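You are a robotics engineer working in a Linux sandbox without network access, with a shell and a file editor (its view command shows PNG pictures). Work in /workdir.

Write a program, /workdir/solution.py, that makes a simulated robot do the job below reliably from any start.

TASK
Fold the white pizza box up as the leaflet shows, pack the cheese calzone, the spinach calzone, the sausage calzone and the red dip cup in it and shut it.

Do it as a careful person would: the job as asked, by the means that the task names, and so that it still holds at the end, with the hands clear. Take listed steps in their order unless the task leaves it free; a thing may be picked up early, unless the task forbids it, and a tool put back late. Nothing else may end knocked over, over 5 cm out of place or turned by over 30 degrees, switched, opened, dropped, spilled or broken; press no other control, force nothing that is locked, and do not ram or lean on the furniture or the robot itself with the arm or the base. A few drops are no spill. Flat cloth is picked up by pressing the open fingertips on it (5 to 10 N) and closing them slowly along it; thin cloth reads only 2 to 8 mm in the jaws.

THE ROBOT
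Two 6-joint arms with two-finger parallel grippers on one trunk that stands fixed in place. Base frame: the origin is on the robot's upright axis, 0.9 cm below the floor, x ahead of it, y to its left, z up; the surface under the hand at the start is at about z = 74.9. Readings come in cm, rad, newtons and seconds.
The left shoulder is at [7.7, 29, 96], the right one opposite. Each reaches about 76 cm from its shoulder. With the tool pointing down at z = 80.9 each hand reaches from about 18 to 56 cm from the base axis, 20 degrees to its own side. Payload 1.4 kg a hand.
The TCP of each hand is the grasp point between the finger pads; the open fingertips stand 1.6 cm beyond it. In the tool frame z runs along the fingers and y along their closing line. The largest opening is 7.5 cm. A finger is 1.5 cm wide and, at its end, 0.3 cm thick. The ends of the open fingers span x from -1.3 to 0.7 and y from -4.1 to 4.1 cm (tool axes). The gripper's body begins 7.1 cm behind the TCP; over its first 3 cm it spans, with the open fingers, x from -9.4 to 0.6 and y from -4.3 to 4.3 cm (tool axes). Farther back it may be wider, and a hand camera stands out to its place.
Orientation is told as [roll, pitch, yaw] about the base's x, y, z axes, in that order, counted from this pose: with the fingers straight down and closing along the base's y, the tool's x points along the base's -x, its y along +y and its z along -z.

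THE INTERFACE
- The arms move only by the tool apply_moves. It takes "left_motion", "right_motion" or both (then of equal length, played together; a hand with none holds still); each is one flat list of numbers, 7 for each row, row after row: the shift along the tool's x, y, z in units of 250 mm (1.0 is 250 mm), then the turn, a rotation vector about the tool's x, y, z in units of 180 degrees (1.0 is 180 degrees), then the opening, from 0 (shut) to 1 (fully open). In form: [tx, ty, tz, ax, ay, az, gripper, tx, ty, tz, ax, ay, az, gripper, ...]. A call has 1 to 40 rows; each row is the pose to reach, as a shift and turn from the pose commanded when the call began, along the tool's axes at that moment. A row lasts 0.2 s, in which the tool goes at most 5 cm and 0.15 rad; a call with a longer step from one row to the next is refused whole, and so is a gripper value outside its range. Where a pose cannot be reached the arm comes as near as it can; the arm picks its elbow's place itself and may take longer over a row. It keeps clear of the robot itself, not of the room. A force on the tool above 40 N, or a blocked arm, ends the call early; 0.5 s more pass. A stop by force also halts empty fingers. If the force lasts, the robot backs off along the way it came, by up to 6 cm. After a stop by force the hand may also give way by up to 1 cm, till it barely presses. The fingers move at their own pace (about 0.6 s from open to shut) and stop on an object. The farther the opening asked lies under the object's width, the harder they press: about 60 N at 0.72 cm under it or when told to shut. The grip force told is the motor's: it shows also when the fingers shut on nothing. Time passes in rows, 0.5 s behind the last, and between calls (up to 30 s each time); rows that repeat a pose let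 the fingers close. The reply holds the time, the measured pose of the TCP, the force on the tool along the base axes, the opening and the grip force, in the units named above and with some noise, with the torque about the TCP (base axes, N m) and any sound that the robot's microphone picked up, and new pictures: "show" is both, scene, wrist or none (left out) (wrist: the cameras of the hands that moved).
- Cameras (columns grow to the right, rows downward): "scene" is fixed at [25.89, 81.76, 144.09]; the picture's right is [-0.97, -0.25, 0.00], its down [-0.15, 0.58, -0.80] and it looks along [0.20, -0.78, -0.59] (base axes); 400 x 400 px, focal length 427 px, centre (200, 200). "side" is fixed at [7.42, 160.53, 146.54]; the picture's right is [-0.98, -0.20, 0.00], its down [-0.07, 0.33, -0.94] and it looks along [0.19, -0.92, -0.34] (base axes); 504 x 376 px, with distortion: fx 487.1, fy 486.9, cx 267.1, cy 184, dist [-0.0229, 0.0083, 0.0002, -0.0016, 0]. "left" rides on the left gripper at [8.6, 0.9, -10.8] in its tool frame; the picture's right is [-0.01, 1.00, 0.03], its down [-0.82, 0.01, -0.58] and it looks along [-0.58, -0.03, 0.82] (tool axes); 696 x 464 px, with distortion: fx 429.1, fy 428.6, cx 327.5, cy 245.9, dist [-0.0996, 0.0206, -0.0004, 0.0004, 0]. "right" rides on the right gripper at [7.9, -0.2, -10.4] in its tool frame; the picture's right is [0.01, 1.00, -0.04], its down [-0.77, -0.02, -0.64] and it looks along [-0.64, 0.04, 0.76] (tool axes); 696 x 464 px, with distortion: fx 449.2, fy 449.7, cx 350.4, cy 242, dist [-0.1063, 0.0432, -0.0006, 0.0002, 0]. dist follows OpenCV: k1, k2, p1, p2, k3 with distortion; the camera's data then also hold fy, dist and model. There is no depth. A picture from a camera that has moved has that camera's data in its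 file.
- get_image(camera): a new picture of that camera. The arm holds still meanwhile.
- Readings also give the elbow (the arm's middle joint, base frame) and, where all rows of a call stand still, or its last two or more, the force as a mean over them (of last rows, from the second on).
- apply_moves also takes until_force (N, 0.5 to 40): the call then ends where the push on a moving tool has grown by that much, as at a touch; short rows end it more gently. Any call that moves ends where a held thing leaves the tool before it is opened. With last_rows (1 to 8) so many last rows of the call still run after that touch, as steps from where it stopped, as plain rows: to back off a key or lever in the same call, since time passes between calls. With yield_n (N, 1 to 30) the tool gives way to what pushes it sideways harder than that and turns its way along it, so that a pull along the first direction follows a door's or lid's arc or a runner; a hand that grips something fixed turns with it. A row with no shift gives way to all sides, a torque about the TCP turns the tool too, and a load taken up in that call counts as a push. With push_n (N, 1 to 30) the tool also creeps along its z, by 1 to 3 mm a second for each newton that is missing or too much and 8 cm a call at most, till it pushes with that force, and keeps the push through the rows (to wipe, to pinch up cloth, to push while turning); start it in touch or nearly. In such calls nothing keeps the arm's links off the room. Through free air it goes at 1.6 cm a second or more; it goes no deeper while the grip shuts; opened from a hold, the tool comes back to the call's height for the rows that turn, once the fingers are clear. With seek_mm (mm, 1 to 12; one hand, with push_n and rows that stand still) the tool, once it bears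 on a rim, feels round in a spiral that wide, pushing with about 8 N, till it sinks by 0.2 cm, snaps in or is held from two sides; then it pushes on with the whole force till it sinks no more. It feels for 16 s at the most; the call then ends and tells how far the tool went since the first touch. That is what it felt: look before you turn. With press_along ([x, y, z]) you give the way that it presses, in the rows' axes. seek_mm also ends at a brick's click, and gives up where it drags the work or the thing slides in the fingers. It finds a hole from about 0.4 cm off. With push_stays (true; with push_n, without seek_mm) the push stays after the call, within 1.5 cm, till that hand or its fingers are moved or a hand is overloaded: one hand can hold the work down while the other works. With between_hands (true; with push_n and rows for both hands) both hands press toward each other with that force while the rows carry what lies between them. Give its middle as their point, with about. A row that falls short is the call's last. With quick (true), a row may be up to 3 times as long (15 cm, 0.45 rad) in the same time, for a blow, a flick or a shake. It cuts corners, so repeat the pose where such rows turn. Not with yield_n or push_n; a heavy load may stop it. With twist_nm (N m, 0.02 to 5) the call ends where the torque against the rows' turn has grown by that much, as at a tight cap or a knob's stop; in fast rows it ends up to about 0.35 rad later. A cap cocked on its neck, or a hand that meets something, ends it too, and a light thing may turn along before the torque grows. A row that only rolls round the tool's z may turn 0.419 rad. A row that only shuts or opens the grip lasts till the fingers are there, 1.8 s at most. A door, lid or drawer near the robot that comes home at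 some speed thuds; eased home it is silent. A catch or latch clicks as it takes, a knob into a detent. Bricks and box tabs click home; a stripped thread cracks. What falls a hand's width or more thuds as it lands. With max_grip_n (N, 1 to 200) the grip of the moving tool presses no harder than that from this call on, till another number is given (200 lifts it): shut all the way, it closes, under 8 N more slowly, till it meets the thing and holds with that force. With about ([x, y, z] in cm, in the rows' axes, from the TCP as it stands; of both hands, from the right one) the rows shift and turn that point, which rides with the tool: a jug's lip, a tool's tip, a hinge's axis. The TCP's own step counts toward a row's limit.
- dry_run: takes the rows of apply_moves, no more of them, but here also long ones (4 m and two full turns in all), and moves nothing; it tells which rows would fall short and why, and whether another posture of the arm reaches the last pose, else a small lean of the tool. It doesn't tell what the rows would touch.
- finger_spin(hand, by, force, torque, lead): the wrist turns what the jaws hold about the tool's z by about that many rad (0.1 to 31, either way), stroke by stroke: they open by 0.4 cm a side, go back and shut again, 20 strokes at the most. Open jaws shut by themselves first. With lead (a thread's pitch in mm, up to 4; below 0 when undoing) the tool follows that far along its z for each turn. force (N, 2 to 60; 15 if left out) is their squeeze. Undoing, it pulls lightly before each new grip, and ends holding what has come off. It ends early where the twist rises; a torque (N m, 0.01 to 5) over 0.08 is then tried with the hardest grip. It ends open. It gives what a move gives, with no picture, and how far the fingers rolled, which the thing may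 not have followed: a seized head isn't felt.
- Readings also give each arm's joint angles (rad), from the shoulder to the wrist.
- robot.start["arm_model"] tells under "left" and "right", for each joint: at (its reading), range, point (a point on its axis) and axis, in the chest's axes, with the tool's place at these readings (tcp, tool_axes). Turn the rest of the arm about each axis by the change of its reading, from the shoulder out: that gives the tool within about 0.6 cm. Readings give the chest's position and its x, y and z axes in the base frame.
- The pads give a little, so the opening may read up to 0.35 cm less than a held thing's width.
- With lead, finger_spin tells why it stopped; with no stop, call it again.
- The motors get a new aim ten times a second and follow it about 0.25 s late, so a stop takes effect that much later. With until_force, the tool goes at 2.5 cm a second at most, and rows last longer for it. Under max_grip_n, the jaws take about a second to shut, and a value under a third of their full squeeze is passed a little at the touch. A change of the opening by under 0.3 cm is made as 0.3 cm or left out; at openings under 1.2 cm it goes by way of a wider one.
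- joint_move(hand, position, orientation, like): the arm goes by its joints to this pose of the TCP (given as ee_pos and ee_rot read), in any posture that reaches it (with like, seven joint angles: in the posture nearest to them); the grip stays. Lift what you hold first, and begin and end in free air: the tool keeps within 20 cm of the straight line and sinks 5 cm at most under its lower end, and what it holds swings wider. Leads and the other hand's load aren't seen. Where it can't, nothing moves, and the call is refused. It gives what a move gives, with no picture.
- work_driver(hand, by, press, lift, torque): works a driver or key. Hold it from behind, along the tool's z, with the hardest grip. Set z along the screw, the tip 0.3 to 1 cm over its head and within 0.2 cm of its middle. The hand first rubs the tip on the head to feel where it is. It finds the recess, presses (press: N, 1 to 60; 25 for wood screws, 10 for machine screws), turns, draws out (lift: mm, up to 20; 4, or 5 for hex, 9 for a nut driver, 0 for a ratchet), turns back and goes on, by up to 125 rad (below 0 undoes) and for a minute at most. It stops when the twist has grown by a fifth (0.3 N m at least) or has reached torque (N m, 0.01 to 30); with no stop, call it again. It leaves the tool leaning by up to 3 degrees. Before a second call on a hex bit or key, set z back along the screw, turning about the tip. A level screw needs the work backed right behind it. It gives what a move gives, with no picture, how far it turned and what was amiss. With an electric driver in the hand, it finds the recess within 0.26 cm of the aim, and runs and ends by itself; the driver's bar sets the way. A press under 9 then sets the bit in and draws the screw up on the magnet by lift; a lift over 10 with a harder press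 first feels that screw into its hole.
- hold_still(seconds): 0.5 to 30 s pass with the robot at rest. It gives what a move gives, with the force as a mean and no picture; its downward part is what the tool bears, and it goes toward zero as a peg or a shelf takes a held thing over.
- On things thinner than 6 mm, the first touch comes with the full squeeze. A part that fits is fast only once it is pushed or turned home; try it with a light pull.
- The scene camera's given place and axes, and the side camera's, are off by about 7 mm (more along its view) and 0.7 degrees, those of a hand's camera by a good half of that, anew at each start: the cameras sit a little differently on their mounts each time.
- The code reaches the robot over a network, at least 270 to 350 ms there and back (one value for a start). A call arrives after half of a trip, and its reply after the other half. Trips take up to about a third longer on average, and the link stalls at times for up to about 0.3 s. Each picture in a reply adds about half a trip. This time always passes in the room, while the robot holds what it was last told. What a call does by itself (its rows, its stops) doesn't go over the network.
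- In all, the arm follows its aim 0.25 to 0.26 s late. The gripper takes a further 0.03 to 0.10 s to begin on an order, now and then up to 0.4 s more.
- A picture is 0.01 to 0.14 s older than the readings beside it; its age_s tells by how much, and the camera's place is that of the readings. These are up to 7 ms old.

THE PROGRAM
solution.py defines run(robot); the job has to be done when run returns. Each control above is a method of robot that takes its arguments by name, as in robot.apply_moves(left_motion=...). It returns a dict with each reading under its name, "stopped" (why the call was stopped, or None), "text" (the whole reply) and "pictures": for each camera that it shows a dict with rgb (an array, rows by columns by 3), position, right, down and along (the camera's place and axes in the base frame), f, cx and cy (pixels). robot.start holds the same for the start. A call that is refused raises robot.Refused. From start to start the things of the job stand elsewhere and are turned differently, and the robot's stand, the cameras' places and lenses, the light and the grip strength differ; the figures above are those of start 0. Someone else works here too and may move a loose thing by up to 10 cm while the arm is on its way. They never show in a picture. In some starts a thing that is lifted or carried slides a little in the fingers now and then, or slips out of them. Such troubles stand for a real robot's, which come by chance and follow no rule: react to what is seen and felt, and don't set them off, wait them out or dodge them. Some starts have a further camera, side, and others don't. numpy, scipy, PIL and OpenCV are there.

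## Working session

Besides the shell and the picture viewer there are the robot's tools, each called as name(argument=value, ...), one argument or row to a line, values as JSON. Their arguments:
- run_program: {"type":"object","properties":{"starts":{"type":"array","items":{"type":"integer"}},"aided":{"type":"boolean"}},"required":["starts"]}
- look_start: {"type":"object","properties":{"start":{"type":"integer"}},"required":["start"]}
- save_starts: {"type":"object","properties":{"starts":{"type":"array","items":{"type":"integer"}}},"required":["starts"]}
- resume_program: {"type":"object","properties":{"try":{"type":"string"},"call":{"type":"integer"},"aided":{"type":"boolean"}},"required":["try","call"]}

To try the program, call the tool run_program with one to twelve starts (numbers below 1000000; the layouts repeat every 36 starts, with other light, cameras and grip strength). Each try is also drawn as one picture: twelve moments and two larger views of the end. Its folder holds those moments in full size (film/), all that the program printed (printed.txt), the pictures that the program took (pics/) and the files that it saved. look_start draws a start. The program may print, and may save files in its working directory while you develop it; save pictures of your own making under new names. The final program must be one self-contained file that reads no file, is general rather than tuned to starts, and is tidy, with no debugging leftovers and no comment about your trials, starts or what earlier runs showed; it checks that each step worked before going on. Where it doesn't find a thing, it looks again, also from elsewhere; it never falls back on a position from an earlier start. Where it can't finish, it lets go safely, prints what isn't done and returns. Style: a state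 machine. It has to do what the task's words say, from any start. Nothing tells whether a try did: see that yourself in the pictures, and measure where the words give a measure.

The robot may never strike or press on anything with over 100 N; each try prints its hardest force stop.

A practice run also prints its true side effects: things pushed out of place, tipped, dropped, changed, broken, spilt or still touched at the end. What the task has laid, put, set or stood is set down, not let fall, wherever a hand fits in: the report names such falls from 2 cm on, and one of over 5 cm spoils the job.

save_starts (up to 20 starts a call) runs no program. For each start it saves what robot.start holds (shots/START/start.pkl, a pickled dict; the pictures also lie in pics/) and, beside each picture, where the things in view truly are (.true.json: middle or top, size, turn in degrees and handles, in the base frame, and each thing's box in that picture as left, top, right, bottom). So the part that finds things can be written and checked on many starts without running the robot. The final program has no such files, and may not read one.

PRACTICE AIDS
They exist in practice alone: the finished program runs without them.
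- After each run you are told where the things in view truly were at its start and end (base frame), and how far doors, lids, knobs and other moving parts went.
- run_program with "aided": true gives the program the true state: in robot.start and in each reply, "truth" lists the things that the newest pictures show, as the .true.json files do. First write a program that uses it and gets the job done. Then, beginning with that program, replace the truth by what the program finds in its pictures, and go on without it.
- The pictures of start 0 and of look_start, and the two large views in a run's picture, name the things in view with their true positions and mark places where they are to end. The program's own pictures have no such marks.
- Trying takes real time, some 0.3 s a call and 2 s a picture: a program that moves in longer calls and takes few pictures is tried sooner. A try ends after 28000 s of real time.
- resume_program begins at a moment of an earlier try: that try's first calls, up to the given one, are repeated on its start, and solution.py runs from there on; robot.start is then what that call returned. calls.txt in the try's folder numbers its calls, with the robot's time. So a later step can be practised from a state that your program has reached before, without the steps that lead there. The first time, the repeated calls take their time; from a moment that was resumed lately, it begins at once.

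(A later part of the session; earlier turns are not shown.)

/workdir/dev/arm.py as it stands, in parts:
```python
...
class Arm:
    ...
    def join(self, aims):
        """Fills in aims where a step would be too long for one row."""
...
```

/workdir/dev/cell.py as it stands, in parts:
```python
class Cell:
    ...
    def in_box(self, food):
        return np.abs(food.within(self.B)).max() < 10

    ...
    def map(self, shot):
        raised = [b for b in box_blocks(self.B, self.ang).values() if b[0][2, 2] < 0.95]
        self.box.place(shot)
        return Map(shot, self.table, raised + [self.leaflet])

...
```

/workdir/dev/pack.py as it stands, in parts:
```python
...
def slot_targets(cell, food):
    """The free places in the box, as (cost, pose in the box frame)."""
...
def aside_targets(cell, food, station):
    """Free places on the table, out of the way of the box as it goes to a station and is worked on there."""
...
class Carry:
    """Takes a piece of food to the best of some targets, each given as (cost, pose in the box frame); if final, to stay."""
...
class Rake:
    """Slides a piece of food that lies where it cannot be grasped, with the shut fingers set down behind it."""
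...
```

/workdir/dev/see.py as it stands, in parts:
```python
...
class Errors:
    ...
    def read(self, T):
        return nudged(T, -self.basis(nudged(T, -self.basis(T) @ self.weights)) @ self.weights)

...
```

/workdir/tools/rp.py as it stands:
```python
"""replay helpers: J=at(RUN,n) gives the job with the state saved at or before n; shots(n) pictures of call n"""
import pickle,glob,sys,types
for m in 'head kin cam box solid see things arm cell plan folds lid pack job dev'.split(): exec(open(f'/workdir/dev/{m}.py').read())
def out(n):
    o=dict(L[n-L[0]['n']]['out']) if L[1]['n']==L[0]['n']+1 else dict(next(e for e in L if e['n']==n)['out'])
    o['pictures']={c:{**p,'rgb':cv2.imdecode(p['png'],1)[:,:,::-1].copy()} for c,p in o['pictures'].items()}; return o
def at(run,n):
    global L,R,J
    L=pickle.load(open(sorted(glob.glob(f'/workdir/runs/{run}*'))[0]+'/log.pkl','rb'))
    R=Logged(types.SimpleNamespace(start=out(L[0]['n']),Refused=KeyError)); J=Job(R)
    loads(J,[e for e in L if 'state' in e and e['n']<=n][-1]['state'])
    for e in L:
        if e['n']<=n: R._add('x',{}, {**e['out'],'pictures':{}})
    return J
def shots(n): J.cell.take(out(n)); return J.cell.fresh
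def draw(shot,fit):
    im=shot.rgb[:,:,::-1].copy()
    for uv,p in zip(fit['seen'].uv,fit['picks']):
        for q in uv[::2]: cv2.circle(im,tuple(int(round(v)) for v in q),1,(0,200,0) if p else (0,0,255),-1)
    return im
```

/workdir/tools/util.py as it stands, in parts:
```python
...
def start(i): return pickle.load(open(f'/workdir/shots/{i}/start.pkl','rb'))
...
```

```bash
cd /workdir; ls runs/105_start454; tail -5 runs/105_start454/printed.txt; tail -12 runs/105_start454/calls.txt | cut -c1-250; echo; grep -E 'Carry|Rake|FAULT|RECOVER|FIND' runs/105_start451/notes.txt | cut -c1-200
```

```text
calls.txt
film
film.png
pics
printed.txt
solution.py
579 1752.5 s apply_moves
580 1754.0 s apply_moves
581 1755.4 s apply_moves
582 1756.9 s apply_moves
583 1758.6 s apply_moves
584 1759.7 s joint_move
585 1760.8 s joint_move
586 1764.1 s apply_moves
587 1770.8 s apply_moves
588 1774.5 s apply_moves
589 1778.6 s apply_moves
590 1779.0 s get_image

[51] 33 Carry calzone [46. 36.] l(180,0,0,0,0,0) v0.98 to [  9.6 -36.4]-27 w4.72 d[ 0.1 -0.  -0.2] seen [  9.8 -36.5] 0.3 true [  9.7 -36.4   0.9] 0
[576] 557 Carry calzone [45. 48.] l(180,0,-20,0,0,0) v0.71 to [-3. -5.]0 w4.9 d[ 0.2  0.  -0.1] seen [-3.  -5.7] 0.3 true [-2.8 -5.2  1.2] 0
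[599] 576 Carry cup [ 67. -30.] r(20,0,-40,0,0,9) v0.54 to [ 0. 21.]-90 w5.48 d[-0.3 -0.1  0. ] seen [ 0.1 20.6] 0.6 true [-0.1 20.8  1.5] 0
[619] 599 Carry cup [49. -5.] l(340,0,-30,0,0,29) v0.88 to [-5.4  6.1]150 w5.4 d[ 0.1 -0.   0.1] seen [-5.9  5.4] 0.5 true [-5.3  5.9  1.5] 0
[631] 619 Rake sau [ 65. -42.] r(160,17,1.5,51,150,30) v1.62 true [ 65. -42.] 44.0 [ 48. -36.] 42.0
[650] 631 Carry calzone [ 48. -36.] r(0,0,-5,0,0,21) v0.67 to [ 0. 25.]-90 w4.9 d[-0.1 -0.   0.1] seen [ 0.3 25. ] 0.3 true [ 0.1 25.4  1.2] 0
[670] 650 Carry calzone [ 48. -10.] r(0,0,-5,0,0,21) v0.21 to [ 0. 25.]-90 w4.72 d[ 0.   0.  -0.1] seen [ 0.2 24.9] 0.4 true [-0.2 25.5  1.2] 0
[685] 670 Carry calzone [ 48. -10.] l(180,0,-45,0,0,1) v-0.22 to [ 5.4 -2.6]-90 seen [ 0.2 24.9] 1.4 true [ 0.5 23.   1.2] 0
[685] FAULT PACK left arm: stopped in row 11 (left hand): the held thing left the tool; the commanded pose is now the measured 
[697] RECOVER [52.5 15.2 75. ] 169 ([52.9, 14.9, 74.9], 169.0) inland 18.1 ca[56. 20.] ca[66. 49.] ca[48. -8.] cu[57.  8.]
[719] 697 Carry calzone [48. -8.] r(0,0,-10,0,0,21) v0.66 to [ 0. 25.]-90 w4.72 d[-0. -0. -0.] seen [-0. 25.] 0.4 true [-0.1 25.5  1.2] 0
[735] 719 Carry calzone [48. -9.] r(0,0,-5,0,0,21) v0.22 to [ 0. 25.]-90 w4.62 d[-0.1  0.  -0.1] seen [ 0.2 25.2] 0.3 true [-0.1 25.5  1.2] 0
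[749] 735 Carry calzone [ 48. -10.] r(0,0,-5,0,0,21) v-0.23 to [ 0. 25.]-90 w4.9 d[-0.2  0.   0. ] seen [-0.  24.9] 0.3 true [-0.3 25.4  1.2] 0
[772] 749 Carry calzone [48. -9.] l(180,0,-45,0,0,1) v-0.41 to [ 5.4 -2.6]-90 w4.9 d[ 0.1  0.  -0.1] seen [ 5.3 -1.9] 0.3 true [ 5.1 -2.   1.2] 0
[782] 772 Rake spi [66. 49.] l(200,17,1.5,51,210,300) v1.70 true [66. 48.] 109.0 [49. 43.] 110.0
[799] 782 Carry calzone [48. 43.] l(180,7,-30,0,0,11) v0.41 to [ 0. 21.]-30 w4.75 d[-0.  -0.  -0.1] seen [ 0.1 21. ] 0.3 true [ 0.2 20.9  1.2] 0
[820] 799 Carry calzone [49. -6.] r(180,0,-15,0,0,3) v0.19 to [ 0. 21.]90 w4.7 d[-0.1 -0.   0.2] seen [ 0.2 21.1] 0.6 true [ 0.1 21.9  1.2] 0
[835] 820 Carry calzone [48. -6.] r(180,0,-15,0,0,3) v-0.26 to [ 0. 21.]90 w4.79 d[-0.  -0.   0.1] seen [-0. 21.] 0.5 true [-0.1 21.9  1.2] 0
[849] 835 Carry calzone [49. -6.] r(180,0,-15,0,0,0) v0.87 to [-5.4 54. ]-20 w4.72 d[ 0.3 -0.   0.2] seen [-5.1 54. ] 0.6 true [-4.2 53.9  0.9] 0
[868] 849 Carry calzone [ 48. -39.] r(180,0,0,0,0,0) v1.00 to [-5.4 54. ]-20 w4.9 d[-0.2 -0.   0.1] seen [-5.7 54. ] 0.2 true [-5.3 54.4  0.9] 0
[884] 868 Carry calzone [ 48. -39.] r(180,0,-5,0,0,0) v0.98 to [-5.4 54. ]-20 w4.72 d[-0.3 -0.   0.2] seen [-5.7 54.1] 0.4 true [-5.1 54.1  0.9] 0
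[901] 884 Carry calzone [ 48. -39.] r(180,0,-5,0,0,0) v0.98 to [-5.4 54. ]-20 w4.58 d[-0.1 -0.   0.2] seen [-5.4 54. ] 0.4 true [-4.8 54.   0.9] 0
[917] 901 Carry calzone [ 48. -39.] r(180,0,0,0,0,8) v1.00 to [-5.4 54. ]-50 w4.72 d[-0.   0.   0.1] seen [-5.5 54.1] 0.2 true [-5.1 54.2  0.9] 0
```

```bash
cd /workdir; wc -c runs/105_start454/printed.txt; ls runs/105_start454/pics | tail -20; sed -n '520,600p' runs/105_start454/calls.txt | awk '{printf "%s:%s:%s  ", $1,$2,substr($4,1,5)}'; ls -la --time-style=full-iso runs/105_start45[234]/ | grep -E 'calls|log|solution'; free -m; df -h /workdir /tmp | cat
```

```text
0 runs/105_start454/printed.txt
609_left.json
609_left.png
618_left.json
618_left.png
623_left.json
623_left.png
624_left.json
624_left.png
625_left.json
625_left.png
630_left.json
630_left.png
638_left.json
638_left.png
646_left.json
646_left.png
648_right.json
648_right.png
650_scene.json
650_scene.png
520:1607.9:apply  521:1609.8:apply  522:1616.0:apply  523:1617.7:apply  524:1619.0:apply  525:1621.1:apply  526:1622.4:apply  527:1623.9:apply  528:1626.9:apply  529:1631.9:apply  530:1637.2:apply  531:1639.8:apply  532:1641.0:apply  533:1642.3:apply  534:1643.6:apply  535:1644.0:get_i  536:1646.3:apply  537:1647.8:apply  538:1649.3:apply  539:1652.2:apply  540:1655.2:apply  541:1658.3:apply  542:1665.4:apply  543:1667.1:apply  544:1669.7:apply  545:1671.4:apply  546:1674.1:apply  547:1677.9:apply  548:1684.2:apply  549:1687.2:apply  550:1687.6:get_i  551:1689.9:apply  552:1691.2:apply  553:1692.7:apply  554:1694.1:apply  555:1696.8:apply  556:1699.9:apply  557:1702.0:apply  558:1708.4:apply  559:1709.9:apply  560:1711.3:apply  561:1713.4:apply  562:1715.1:apply  563:1718.0:apply  564:1721.9:apply  565:1725.4:apply  566:1728.0:apply  567:1729.2:apply  568:1730.5:apply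  569:1731.8:apply  570:1732.1:get_i  571:1734.5:apply  572:1735.8:apply  573:1737.2:apply  574:1738.7:apply  575:1741.6:apply  576:1744.7:apply  577:1747.8:apply  578:1750.8:apply  579:1752.5:apply  580:1754.0:apply  581:1755.4:apply  582:1756.9:apply  583:1758.6:apply  584:1759.7:joint  585:1760.8:joint  586:1764.1:apply  587:1770.8:apply  588:1774.5:apply  589:1778.6:apply  590:1779.0:get_i  -rw-r--r--   1 agent agent    15884 1970-01-01 00:00:00.000000000 +0000 calls.txt
-rw-r--r--   1 agent agent 80915065 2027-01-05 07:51:17.028113585 +0000 log.pkl
-rw-r--r--   1 agent agent   150173 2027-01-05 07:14:28.262756549 +0000 solution.py
-rw-r--r--   1 agent agent    15712 1970-01-01 00:00:00.000000000 +0000 calls.txt
-rw-r--r--   1 agent agent 74516948 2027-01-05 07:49:52.520110020 +0000 log.pkl
-rw-r--r--   1 agent agent   150173 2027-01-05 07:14:10.723218193 +0000 solution.py
-rw-r--r--   1 agent agent   14277 1970-01-01 00:00:00.000000000 +0000 calls.txt
-rw-r--r--   1 agent agent  150173 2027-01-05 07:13:54.254810934 +0000 solution.py
               total        used        free      shared  buff/cache   available
Mem:            3984         380        3555          13         307        3604
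Swap:              0           0           0
Filesystem      Size  Used Avail Use% Mounted on
/dev/vda        252G   29G   53G  36% /
/dev/vda        252G   29G   53G  36% /
```

```bash
cd /workdir && sed -n 133,335p dev/plan.py
```

```text
class Step:
    """A piece of work on the box, by one hand (ways) and perhaps with the help of the other (helps)."""

    ways = helps = swept = None
    STATION = (40.5, 15, 177)

    def __init__(self, cell, name):
        self.cell, self.name, self.C, self.changes = cell, name, crease(name, cell.ang), [name]
        self.tried = cell.tried[type(self).__name__, name]

    @property
    def H(self):
        """The frame of the crease, in the base frame."""
        return self.cell.B @ self.C

    def mismatch(self, key, places):
        """The cost of the helping hand being at these places while the other works in this way."""
        return 0.0

    def plan(self, B, least=-1.0):
        """The best plan with the box at B, if its score is over the least."""
        best = NO_PLAN
        for arm in self.cell.arms.values():
            works = [w for w in self.ways.rank(self.cell, arm, B, self.tried)[:60] if w.score > max(least, best.score)]
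            if works and not self.helps:
                best = Plan(works[0].score, works[0], None)
            helps = [h for h in self.helps.rank(self.cell, arm.other, B) if not h.blockers] if works and self.helps else []
            if not helps:
                continue
            scores = np.array([h.score for h in helps])
            places, spheres = np.array([h.poses[0, :3, 3] for h in helps]), np.array([h.spheres[0] for h in helps])
            if self.swept:
                scores -= 9 * (self.swept.gap(moved(inv(B), spheres)) < 1.5)
            for work in works:
                both = np.minimum(scores, work.score) - self.mismatch(work.key, places)
                fit = np.nonzero(both > max(least, best.score + 0.02))[0]
                if len(fit):
                    gap = gap_between(spheres[fit], work.spheres.reshape(-1, 4))
                    both = np.where(gap > 4, np.minimum(both[fit], (gap - 4) / 4), -9)
                    k = (both + 0.001 * np.minimum(gap, 20)).argmax()
                    best = max(best, Plan(both[k], work, helps[fit[k]]), key=lambda plan: plan.score)
        return best

    def perform(self, plan):
        cell, arm = self.cell, plan.work.arm
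        self.tried.append((arm.name, plan.work.key))
        cell.park(arm if plan.help else arm.other)
        if plan.help:
            self.hold(plan.help)
        self.work(arm, plan.work.key, plan)
        if plan.help:
            arm.other.rise(7)
        cell.box.loosen(0.6, 1.5)
        self.review(arm)

    def review(self, arm):
        """Finds out from two pictures how far the work has got."""
        cell = self.cell
        T, low, high = box_blocks(cell.B, cell.ang)[self.name]
        point = apply(T, (low + high) / 2)
        point += 3 * unit(cell.B[:3, 3] - point)
        shots = [shot for slant in (0, 1) for shot in view(cell, arm, point, 36, slant=slant * self.H[:3, 0])
                 or view(cell, arm.other, point, 36, slant=slant * self.H[:3, 0])]
        cell.inspect(shots, self.changes)
        cell.watch(shots)

    def hold(self, choice):
        """The helping hand presses the blank down."""
        self.approach(choice.arm, choice.poses[1], 0)
        press(choice.arm, self.cell.B @ choice.poses[0], 20)
        self.cell.box.loosen(0.3, 0.5)

    def approach(self, arm, pose, width):
        """Goes to a pose over the box and checks there that it has not moved."""
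        arm.go(self.cell.B @ pose, width, show="wrist")
        self.cell.confirm_box()


def handles(cell):
    return [n for n in ("side+", "side-") if cell.ang[n] > 55]


class Move(Step):
    """Grips a raised panel and slides the box by it toward a place. A panel that is bent too far is set back by that."""

    # The angle at which each panel is gripped, and the largest at which it may stay.
    ANGLES = {"side": (87, 91.5), "wing": (93, 101), "flap": (72, 77)}

    def __init__(self, cell, name, target):
        super().__init__(cell, name)
        self.target = target
        self.way = way = inv(cell.B) @ target
        C = self.C @ bent(self.ANGLES[name.rstrip("+-")][0] - 90) @ shift(0, middle(name), 0)

        def poses(tilt, flip, u, share):
            grip = C @ leaning(tilt * flip, flip, 0, (0, u, 2.5))[0]
            return [above(between(np.eye(4), way, t * share), z) @ grip for t, z in ((0, 6), (0, 0), (0.5, 0), (1, 0), (1, 6))]

        self.ways = Ways(itertools.product(range(-40, 21, 10), (1, -1), (0, -3, 3), (1, 0.5)),
                         lambda tilt, flip, u, share: 0.005 * abs(tilt) + 0.02 * abs(u) + 1.2 * (1 - share),
                         poses, 4.5, PANELS)

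    def work(self, arm, key, plan):
        cell, (hover, grip) = self.cell, plan.work.poses[:2]
        self.approach(arm, hover, 5)
        arm.line(cell.B @ grip, step=1)
        arm.settle(0.4)
        arm.jaws(0, 6, max_grip_n=35)
        if arm.width < 0.08:
            raise Fault(f"the {self.name} is not between the fingers")
        start, end = cell.B, between(cell.B, cell.B @ self.way, key[3])
        if apart(start, end)[0] > 0.1 or apart(start, end)[1] > 0.01:
            arm.line([above(between(start, end, t), 0.7) @ grip for t in np.linspace(0, 1, 6)] + [end @ grip], 1, 0.04)
        cell.shift_box(end)
        arm.jaws(4, max_grip_n=200)
        arm.rise(7)
        self.tried.clear()


class Drag(Step):
    """Slides the blank toward a place, without turning it, by the fingertips pressed on it."""

    def __init__(self, cell, target):
        super().__init__(cell, "back")
        self.target, self.changes = target, []
        way = apply(inv(cell.B) @ target, WEIGHT) - WEIGHT
        self.along = unit(way + 1e-6)
        self.way = way + 0.8 * self.along

        def cost(x, y, tilt, turn):
            arm = (x, y, 0) - WEIGHT
            return 0.06 * abs(cross(arm, self.along)[2]) - 0.01 * min(arm @ self.along, 0) + 0.004 * abs(tilt)

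        def poses(x, y, tilt, turn):
            return [placed(rz(turn * DEG) @ rot(Y * tilt * DEG) @ DOWN, (x, y, z) + t * self.way)
                    for t, z in ((0, 6), (0, CARD / 2), (1, CARD / 2), (1, 6))]

        self.ways = Ways(itertools.product((0, -5, 5), (-2, 3, 8, 13, 19), range(-30, 31, 15), range(0, 360, 45)),
                         cost, poses, 7.5)
        for t in (0, 1):
            self.ways.resting(lambda x, y, *_: (x, y, 0) + t * self.way, lambda inland: 9 * (inland < 5))

    def work(self, arm, key, plan):
        cell = self.cell
        self.approach(arm, plan.work.poses[0], 7.5)
        press(arm, cell.B @ plan.work.poses[1], 14)
        start, R = arm.pose(), cell.B[:3, :3]
        arm.nudge(R @ self.way, 0.8, push=R @ self.along * 6 - 14 * Z, loose=True)
        cell.shift_box(shift(*(arm.pose() - start)[:3, 3] * (1, 1, 0) - R @ self.along * 0.8) @ cell.B)
        arm.rise(8)


def outline_spheres(angles):
    """Small spheres along the edges of all panels, in the box frame."""
    rims = {n: np.r_[rim_points(PANELS[n][3], 2.5)[0], PANELS[n][3]] for n in PANELS}
    P = np.vstack([apply(T, np.c_[rims[n], np.zeros(len(rims[n]))]) for n, T in unfold(angles).items()])
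    return np.c_[P, np.full(len(P), 0.1)]


def stations(cell, ideal, moves):
    """Poses at which the box could be worked on, as (cost, pose, food in the way), the cheapest first."""
    s = -np.sign(cell.B[0, 0])
    x, y, yaw = ideal[0], s * ideal[1], 90 + s * (ideal[2] - 90)

    def price(B):
        return 0.012 * np.hypot(B[0, 3] - x, B[1, 3] - y) + 0.006 * abs(wrap(yaw_of(B) - yaw * DEG)) / DEG

    yield price(cell.B), cell.B, []
    outline = outline_spheres(cell.ang)
    fixed, loose = Blocks(cell.fixed()), [f for f in cell.food if not cell.in_box(f)]
    turns = {k: yaw + 8 * k for k in range(-5, 6)} if handles(cell) else {0: yaw_of(cell.B) / DEG}
    grid = [level(x + 2.5 * i, y + 3 * j, turns[k], cell.B[2, 3])
            for i, j, k in itertools.product(range(-4, 7), range(-5, 6), turns)
            if max(abs(i), abs(j), abs(k)) < 2 or (i + j + k) % 2 == 0]
    for B in sorted(grid, key=price):
        if cell.inland(apply(B, [WEIGHT, (0, 0, 0)])).min() < 6:
            continue
        swept = moved(np.array([between(cell.B, B, t) for t in np.linspace(0, 1, 9)]), outline)
        gaps = [fixed.gap(swept) - 1] + [gap_between(swept, f.spheres(cell.table)) for f in loose]
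        close = [(gap[1:] < min(1.5, gap[0] - 0.2)).any() for gap in gaps]
        if not close[0]:
            repeats = max(sum(apart(B, move.target)[0] < 1 for move in moves) - 1, 0)
            yield price(B) + 0.2 + 0.15 * len(moves) + 0.4 * repeats, B, list(itertools.compress(loose, close[1:]))


def best_station(cell, step, plan, moves):
    """Where to do a step that has this plan where these moves have left the box; and what food is in the way."""
    best, budget = (-np.inf, None, None), 60
    for cost, B, blockers in stations(cell, step.STATION, moves):
        if 0.6 - cost < best[0] or budget == 0:
            break
        cost += sum(food.toll for food in blockers)
        if 0.6 - cost > best[0]:
            there = plan if B is cell.B else step.plan(B, max(best[0] + cost, -1))
            budget -= best[0] > -np.inf
            if there.work and min(there.score, 0.6) - cost > best[0]:
                best = (min(there.score, 0.6) - cost, B, blockers + there.work.blockers)
    if best[1] is None:
        raise Fault(f"the {step.name} is out of reach")
    return best[1:]
```

View /workdir/runs/105_start454/film.png

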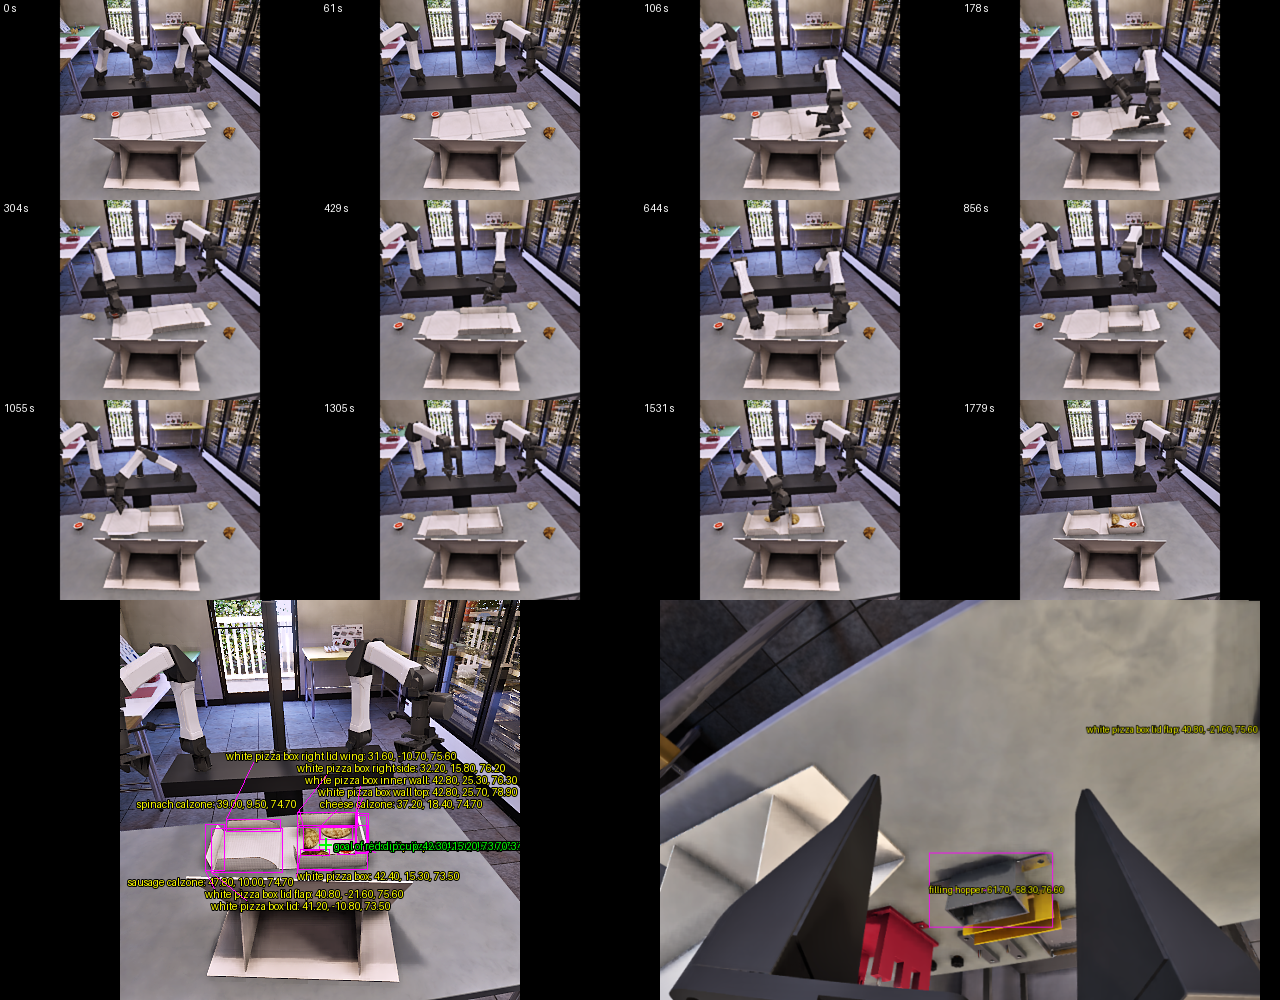

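```bash
cd /workdir && export OMP_NUM_THREADS=1 && cat > tmp/t1.py <<'E'
import tracemalloc,time,resource
exec(open('/workdir/tools/rp.py').read())
J=at('098_start437',509); c=J.cell
def m(name,f):
    tracemalloc.start(); t=time.process_time(); r=f(); print(name,'peak MB',tracemalloc.get_traced_memory()[1]>>20,'s',round(time.process_time()-t,1)); tracemalloc.stop(); return r
f=[f for f in c.food if c.in_box(f) and f.kind=='calzone'][0]
m('rake in box',lambda:Rake(c,f))
m('carry in box',lambda:Carry(c,f,slot_targets(c,f),True))
f=[f for f in c.food if not c.in_box(f)][0]
m('rake',lambda:Rake(c,f))
m('carry',lambda:Carry(c,f,slot_targets(c,f),True))
t=m('aside t',lambda:aside_targets(c,f,c.B))
m('aside',lambda:Carry(c,f,t))
print(resource.getrusage(0).ru_maxrss>>10)
E
python3 tmp/t1.py; cat dev/solid.py; sed -n 60,184p dev/cell.py
```

```text
rake in box peak MB 480 s 10.3
carry in box peak MB 40 s 0.3
rake peak MB 463 s 7.9
carry peak MB 40 s 0.2
aside t peak MB 126 s 0.2
aside peak MB 66 s 0.5
726
def _finger():
    """Spheres (x, y outward from the pad, z, radius) that fill one finger."""
    S = []
    for z, back, thick in ((1.3, -0.4, 0.3), (0.8, -0.8, 0.34), (0.1, -1.3, 0.45), (-0.8, -2.2, 0.65), (-1.9, -3.3, 0.9),
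                           (-3.2, -4.9, 1.3), (-4.6, -7.5, 1.7), (-6.0, -9.4, 2.2)):
        r = thick / 2
        S += [(x, r, z, r) for x in np.linspace(0.7 - r, back + r, int((0.7 - back) / (1.4 * thick)) + 2)]
    return np.array(S)


FINGER = _finger()
PALM = np.array([(-4.4, 0, z, 3.0) for z in (-11.0, -13.5, -16.0, -18.5)]
                + [(x, y, -8.1, 1.2) for x in (-8.3, -5.7, -3.1, -0.5) for y in (-3.3, -1.1, 1.1, 3.3)]
                + [(x, 0, -12.3, 0.7) for x in (0.0, 2.0, 4.0, 6.0)] + [(8.8, 0, -11.6, 2.0), (-8.3, 0, -10, 1.5)])
HAND = np.vstack([FINGER, FINGER * (1, -1, 1, 1), PALM])
SPREAD = np.outer(np.repeat([0.5, -0.5, 0], [len(FINGER), len(FINGER), len(PALM)]), (0, 1, 0, 0))


def hand_spheres(width):
    """Spheres of the whole hand in the tool frame, the fingers first."""
    return HAND + np.multiply.outer(width, SPREAD)


def finger_spheres(width):
    return hand_spheres(width)[:2 * len(FINGER)]


def moved(T, S):
    """The spheres (.., n, 4) as poses (.., 4, 4) carry them."""
    centres = S[..., :3] @ np.swapaxes(T[..., :3, :3], -1, -2) + T[..., None, :3, 3]
    return np.concatenate([centres, S[..., 3:] + 0 * centres[..., :1]], -1)


def lowest(S):
    return (S[..., 2] - S[..., 3]).min(-1)


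def arm_spheres(chain, q, width):
    """Spheres (.., n, 4) of the hand, the upper arm, the forearm and the wrist, in the base frame."""
    P, A, T = chain.joints(q)
    shoulder, elbow, pitch, wrist = (P[..., k:k + 1, :] for k in range(1, 5))
    across, up = A[..., 1:2, :], -A[..., 4:5, :]
    knee = elbow + 0.057 * (pitch - elbow) - 0.231 * np.cross(across, pitch - elbow)
    t = np.linspace(0, 1, 7)[:, None]
    centres = np.concatenate([shoulder + t[1:] * (elbow - shoulder), knee + t * (pitch - knee),
                              wrist + 6.5 * up, pitch + 3.0 * up + 0.3 * (wrist - pitch)], -2)
    radii = np.r_[[4.5] * 5, 7.0, 5.5, [3.6] * 5, 4.0, 4.0, 3.3][:, None] + 0 * centres[..., :1]
    return np.concatenate([moved(T, hand_spheres(width)), np.concatenate([centres, radii], -1)], -2)


def own_gap(chain, S):
    """How far the hand, among an arm's spheres, stays from the shoulder, and its camera from the arm."""
    shoulder = np.linalg.norm(S[..., :-15, :3] - chain.base, axis=-1) - S[..., :-15, 3] - 8.3
    camera = np.linalg.norm(S[..., -17:-16, :3] - S[..., -15:-3, :3], axis=-1) - S[..., -15:-3, 3] - 2
    return np.minimum(shoulder.min(-1), camera.min(-1))


# Among an arm's spheres: all but the fingertips, and a thinned set that still marks its whole outline.
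BULK = np.r_[HAND[:, 2] < -2.5, np.ones(15, bool)]
SPARSE = np.r_[0:2 * len(FINGER):13, 2 * len(FINGER):len(BULK)]


def gap_between(A, B):
    """Least distance of the spheres A (.., n, 4) from the spheres B (m, 4)."""
    d = (cdist(A[..., :3].reshape(-1, 3), B[:, :3]) - B[:, 3]).min(1)
    return (d.reshape(A.shape[:-1]) - A[..., 3]).min(-1)


class Blocks:
    """Obstacles as turned blocks, each given as (pose, low corner, high corner)."""

    def __init__(self, blocks):
        self.R = np.array([T[:3, :3] for T, _, _ in blocks])
        self.middle = np.array([apply(T, np.add(a, b) / 2) for T, a, b in blocks])
        self.half = np.array([np.subtract(b, a) / 2 for _, a, b in blocks])

    def gap(self, S):
        """Least distance of the spheres (.., n, 4) from the blocks."""
        P, least = S[..., :3].reshape(-1, 3), np.inf
        for R, middle, half in zip(self.R, self.middle, self.half):
            d = np.abs((P - middle) @ R) - half
            out = np.maximum(d, 0)
            deep = np.minimum(np.maximum(np.maximum(d[:, 0], d[:, 1]), d[:, 2]), 0)
            least = np.minimum(least, np.sqrt(np.einsum("ij,ij->i", out, out)) + deep)
        return (least.reshape(S.shape[:-1]) - S[..., 3]).min(-1)


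TRUNK = [(np.eye(4), (-8, -45, 79), (19.5, 45, 88.3)), (np.eye(4), (-8, -7, 0), (8, 7, 81)),
         (np.eye(4), (-3, -3, 80), (3, 3, 200))]
            trial.B = T
            trial.loosen(2, 3)
        return np.sum([trial.study(copy.copy(shot)) for shot in shots], 0)

    def find_box(self, shots, span, turn):
        """Searches one picture after the other for the box, till most of them agree on a place."""
        lids = [{}] + [SHUT, {"back": 10, "lid": 0}] * int(self.ang["back"] > 12)
        trials = [(*self.weigh(shots, self.B, lid), self.B, lid, shots) for lid in lids]
        for k, shot in enumerate(shots):
            if k and max(trials, key=lambda t: t[0])[1] > 0.6 * len(shots):
                break
            self.box.place(shot)
            order = shots[k:] + shots[:k]
            trials += [(*self.weigh(order, T, lid), T, lid, order)
                       for lid in lids for T in search_box(shot, self.B, {**self.ang, **lid}, span, turn)]
        evidence, _, T, lid, order = max(trials, key=lambda t: t[0])
        if evidence < 50:
            raise Fault("the box is not in sight")
        self.box.assume(lid)
        self.shift_box(T)
        self.study(order)

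    def shift_box(self, T):
        """Takes note that the box, with what lies in it, has come to about this pose."""
        for food in filter(self.in_box, self.food):
            food.put(T @ inv(self.B) @ food.pose(0))
        self.box.B = T
        self.box.loosen(2, 3.5)

    def in_box(self, food):
        return np.abs(food.within(self.B)).max() < 10

    def on_lid(self, food):
        return (np.abs(food.within(self.B) - (0, 24)) < (10, 14)).all()

    def on_blank(self, food):
        return self.in_box(food) or self.on_lid(food)

    def confirm_box(self):
        """Makes sure by the fresh pictures that the box still lies where the work was planned."""
        before, shots = self.B, self.fresh
        if not self.study():
            shots = [self.snap("scene")] + [s for s in shots if s.camera in SIDE]
            others = [T for T in search_box(shots[0], before, self.ang, 12.5, 30) if apart(T, before)[0] > 2]
            if any(self.weigh(shots, T)[0] > self.weigh(shots, before)[0] for T in others):
                raise Fault("the box has moved")
            self.box.loosen(1.5, 3)
            self.study(shots)
        if apart(before, self.B)[0] > 3.5:
            raise Fault("the box has moved")

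    def inspect(self, shots, names):
        """Measures these creases anew, and any other whose panel does not show where it should."""
        box, before = self.box, dict(self.ang)
        box.assume()
        for name in NAMES[1:]:
            if name in names or sum(fit["support"][name] for fit in map(box.fit, shots) if fit) < -4:
                options = guesses("front" if box.latched and name in LATCHED else name)
                # A latched front or a shut lid has few angles to adjust, so it cannot gain from stray edges as the others do.
                box.assume(max([{}] + options, key=lambda guess: self.weigh(shots, guess=guess)[0] + 3 * (not guess)
                               + 70 * (guess is LATCHED) + 15 * (guess is SHUT)))
        if max((box.study(shot)[1] for shot in shots), default=0) < 1:
            box.assume(before)
            raise Fault("the box does not look as it should")

    def map(self, shot):
        raised = [b for b in box_blocks(self.B, self.ang).values() if b[0][2, 2] < 0.95]
        self.box.place(shot)
        return Map(shot, self.table, raised + [self.leaflet])

    def watch(self, shots=None):
        """Keeps track of the food by these pictures."""
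        covered = self.ang["back"] > 30
        for view in map(self.map, shots or self.fresh):
            self.food = [f for f in self.food if covered and self.in_box(f) or not view.lacks(f)]
            for new in view.food():
                old = min((f for f in self.food if f.kind == new.kind), key=new.off, default=None)
                if not old or old.off(new) > 2.5 + max(old.doubt, new.doubt):
                    self.food += [new] * bool(self.inland(np.r_[new.place, 0]) > -4)
                    continue
                old.score += new.score
                if new.doubt < old.doubt or old.off(new) > 1 + 2.5 * new.doubt:
                    old.place, old.yaw, old.doubt = new.place, new.yaw, new.doubt
        self.food.sort(key=lambda f: -f.score)
        self.food = [f for kind, n in WANTED.items() for f in [g for g in self.food if g.kind == kind][:n]]

    def food_missing(self):
        return len(self.food) < sum(WANTED.values())

    def inland(self, P):
        """How far points lie inside the table's edges."""
        return np.min([apply(inv(T), P)[..., 0] for T in self.edges], 0)

    def fixed(self):
        return TRUNK + [self.leaflet]

    def things(self):
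        food = [(f.pose(self.table), (-4, -2.5, 0), (4, 2.5, 2.5)) for f in self.food]
        return food + list(box_blocks(self.B, self.ang).values())

    def without(self, food):
        """The cell as it would be without this piece of food."""
        cell = copy.copy(self)
        cell.food = [f for f in self.food if f is not food]
        return cell

    def gauge(self, arm, width):
        """A function that tells how far the arm, at given joint angles, stays from everything."""
        blocks = Blocks(self.fixed() + self.things())
        other = arm.other.spheres()[SPARSE]

        def gap(q):
            S = arm_spheres(arm.chain, q, width)
            laden = np.concatenate([S, moved(arm.chain.fk(q), arm.burden)], -2)
            return np.min([blocks.gap(laden), lowest(laden) - self.table,
                           gap_between(S[..., SPARSE, :], other) - 2, own_gap(arm.chain, S)], 0)

        return gap

    def park(self, *arms):
        for arm in arms:
            s = SIDE[arm.name]
            T = pose_of([27, 44 * s, 97], [0, -0.15, 0.5 * s])
            if apart(arm.pose(), T)[0] > 3:
                arm.go(T, 7.5)
```

```bash
cd /workdir && python3 -c "
import cv2,numpy as np
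d='runs/105_start454/pics/'
a=[cv2.imread(d+n+'.png') for n in ('630_left','638_left','646_left','648_right')]
cv2.imwrite('tmp/v454.png',cv2.resize(np.vstack([np.hstack(a[:2]),np.hstack(a[2:])]),None,fx=.8,fy=.8,interpolation=cv2.INTER_AREA))"
```

```text
(no output)
```

View /workdir/tmp/v454.png

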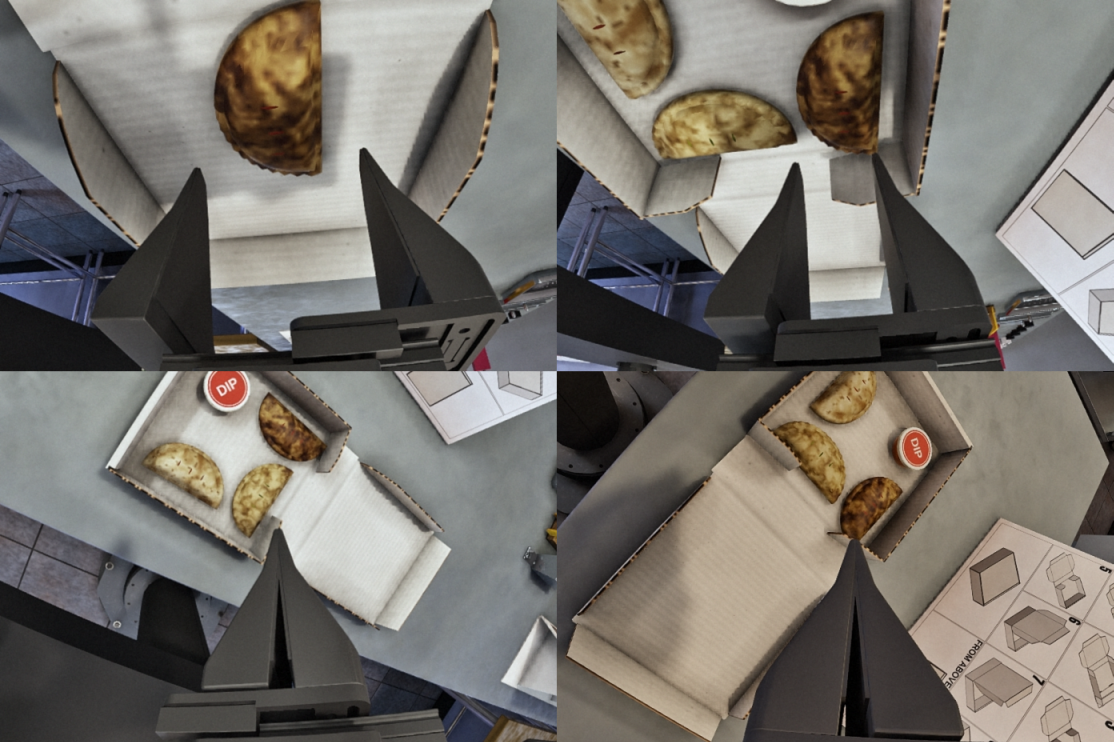

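```bash
cd /workdir && cat > tmp/t2.py <<'E'
import glob,re,numpy as np
rows=[]
for d in sorted(glob.glob('runs/09[0-8]_*')+glob.glob('runs/105_*')):
    try: L=open(d+'/notes.txt').read().split('\n')
    except: continue
    pose=None; n=0; vs=[]; seen=False; P=None
    for l in L:
        if 'READY' in l and 'FAULT' not in l: break
        m=re.search(r'\| ([-\d.]+) ([-\d.]+) (\d+)',l)
        if m: pose=tuple(map(float,m.groups())); n=0; vs=[]
        if ' Carry ' in l: n+=1; vs.append(float(re.search(r' v([-\d.]+)',l).group(1)))
    if pose and n>=4: rows.append((pose,n,min(vs),d[5:]))
rows.sort()
print(len(rows))
print('  '.join(f'{p[0]:.0f},{p[1]:.0f},{p[2]:.0f}:{n}/{v:.1f}' for p,n,v,d in rows))
E
python3 tmp/t2.py; grep -E '\|' runs/105_start451/notes.txt | tail -12 | cut -c1-170; grep -n STATION dev/*.py
```

```text
33
38,16,185:6/0.7  39,-16,354:6/0.6  40,12,182:5/0.3  41,15,174:5/0.3  42,15,177:6/0.3  42,24,177:5/0.6  42,16,179:5/-0.6  42,12,177:5/0.4  42,15,178:5/0.4  42,14,178:5/0.6  43,14,180:7/0.4  43,15,178:4/0.4  43,16,177:4/0.1  43,15,177:7/0.4  43,15,178:6/0.2  43,17,178:6/0.6  43,15,178:5/0.6  43,12,176:4/0.4  43,16,178:6/0.2  43,16,178:5/0.4  43,23,177:5/0.5  43,15,177:7/0.5  44,23,177:6/0.6  45,15,177:8/0.5  45,15,176:7/0.5  45,16,177:6/0.7  45,15,176:4/0.6  45,15,177:10/0.0  45,22,176:7/0.3  45,16,177:7/0.5  46,16,173:4/0.5  48,24,176:7/-0.0  53,15,169:18/-0.4
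[284] 276 Move s+ l(0,-1,0,1)  v1.00 ^86 s+=82(82) be+=95(94) | 40.6 17.5 184 e0.2,-0.1,-0
[357] 284 Roll front l(0,1,5) r(0,4,30,90,270) v0.51 sw176/7 sw257/7 ^92 front=52(53) rim=42(31) inner=68(81) s+=82(82) s-=82(82) fe+=82(82) fe-=81(75) | 40.6 17.6 184 e0
[399] 357 Roll front l(-10,1,5) r(0,4,30,90,270) v0.38 sw204/2 sw265/15 ^90 front=90(90) rim=81(86) inner=98(94) s+=89(89) s-=89(89) fe+=90(90) fe-=90(90) | 40.7 17.7 185
[407] 399 Move s+ l(0,-1,0,1)  v1.00 ^89 s+=89(89) be+=95(95) | 42.4 15.5 177 e0.3,-0.1,-0
[424] 407 Pinch w- r(20,-1,-4,46)  v0.74 ^3 w-=3(3) | 42.3 15.6 176 e0.2,-0.2,0
[440] 424 Pinch w- r(20,-1,0,46)  v0.66 ^49 w-=21(22) | 41.9 15.5 174 e0.2,-0.1,-1
[468] 440 Sweep w- r(30,-1,-3,-10) l(0,22,30,315,45) v0.44 m-0.0 sw78/5 sw167/6 ^172 w-=99(100) | 42.2 15.3 174 e0.4,-0.3,-0
[477] 468 Move s+ l(0,-1,0,1)  v1.00 ^89 s+=89(89) be+=95(95) | 52.3 14.9 169 e0.3,-0.0,-0
[493] 477 Pinch w+ r(-20,1,0,36)  v0.60 ^43 w+=18(17) | 52.2 14.9 169 e0.4,-0.0,-0
[517] 493 Sweep w+ l(20,-1,-6,-20) r(0,30,42,90,225) v0.41 m-0.1 sw76/6 sw163/3 ^167 w+=96(98) | 52.2 15.2 169 e0.5,-0.2,-0
[533] 517 Pinch flap r(10,-1,-4,36)  v0.69 ^41 flap=17(17) | 52.3 15.1 169 e0.4,-0.1,-0
[557] 533 Sweep flap r(0,-1,0,-20) l(0,18,42,0,180) v0.79 m0.1 sw75/5 sw118/2 ^121 flap=68(68) | 52.7 14.9 169 e0.2,-0.0,-0
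dev/folds.py:259:    STATION = (40.5, 9, 177)
dev/lid.py:13:    STATION = (40, 7, 178)
dev/plan.py:137:    STATION = (40.5, 15, 177)
dev/plan.py:321:    for cost, B, blockers in stations(cell, step.STATION, moves):
```

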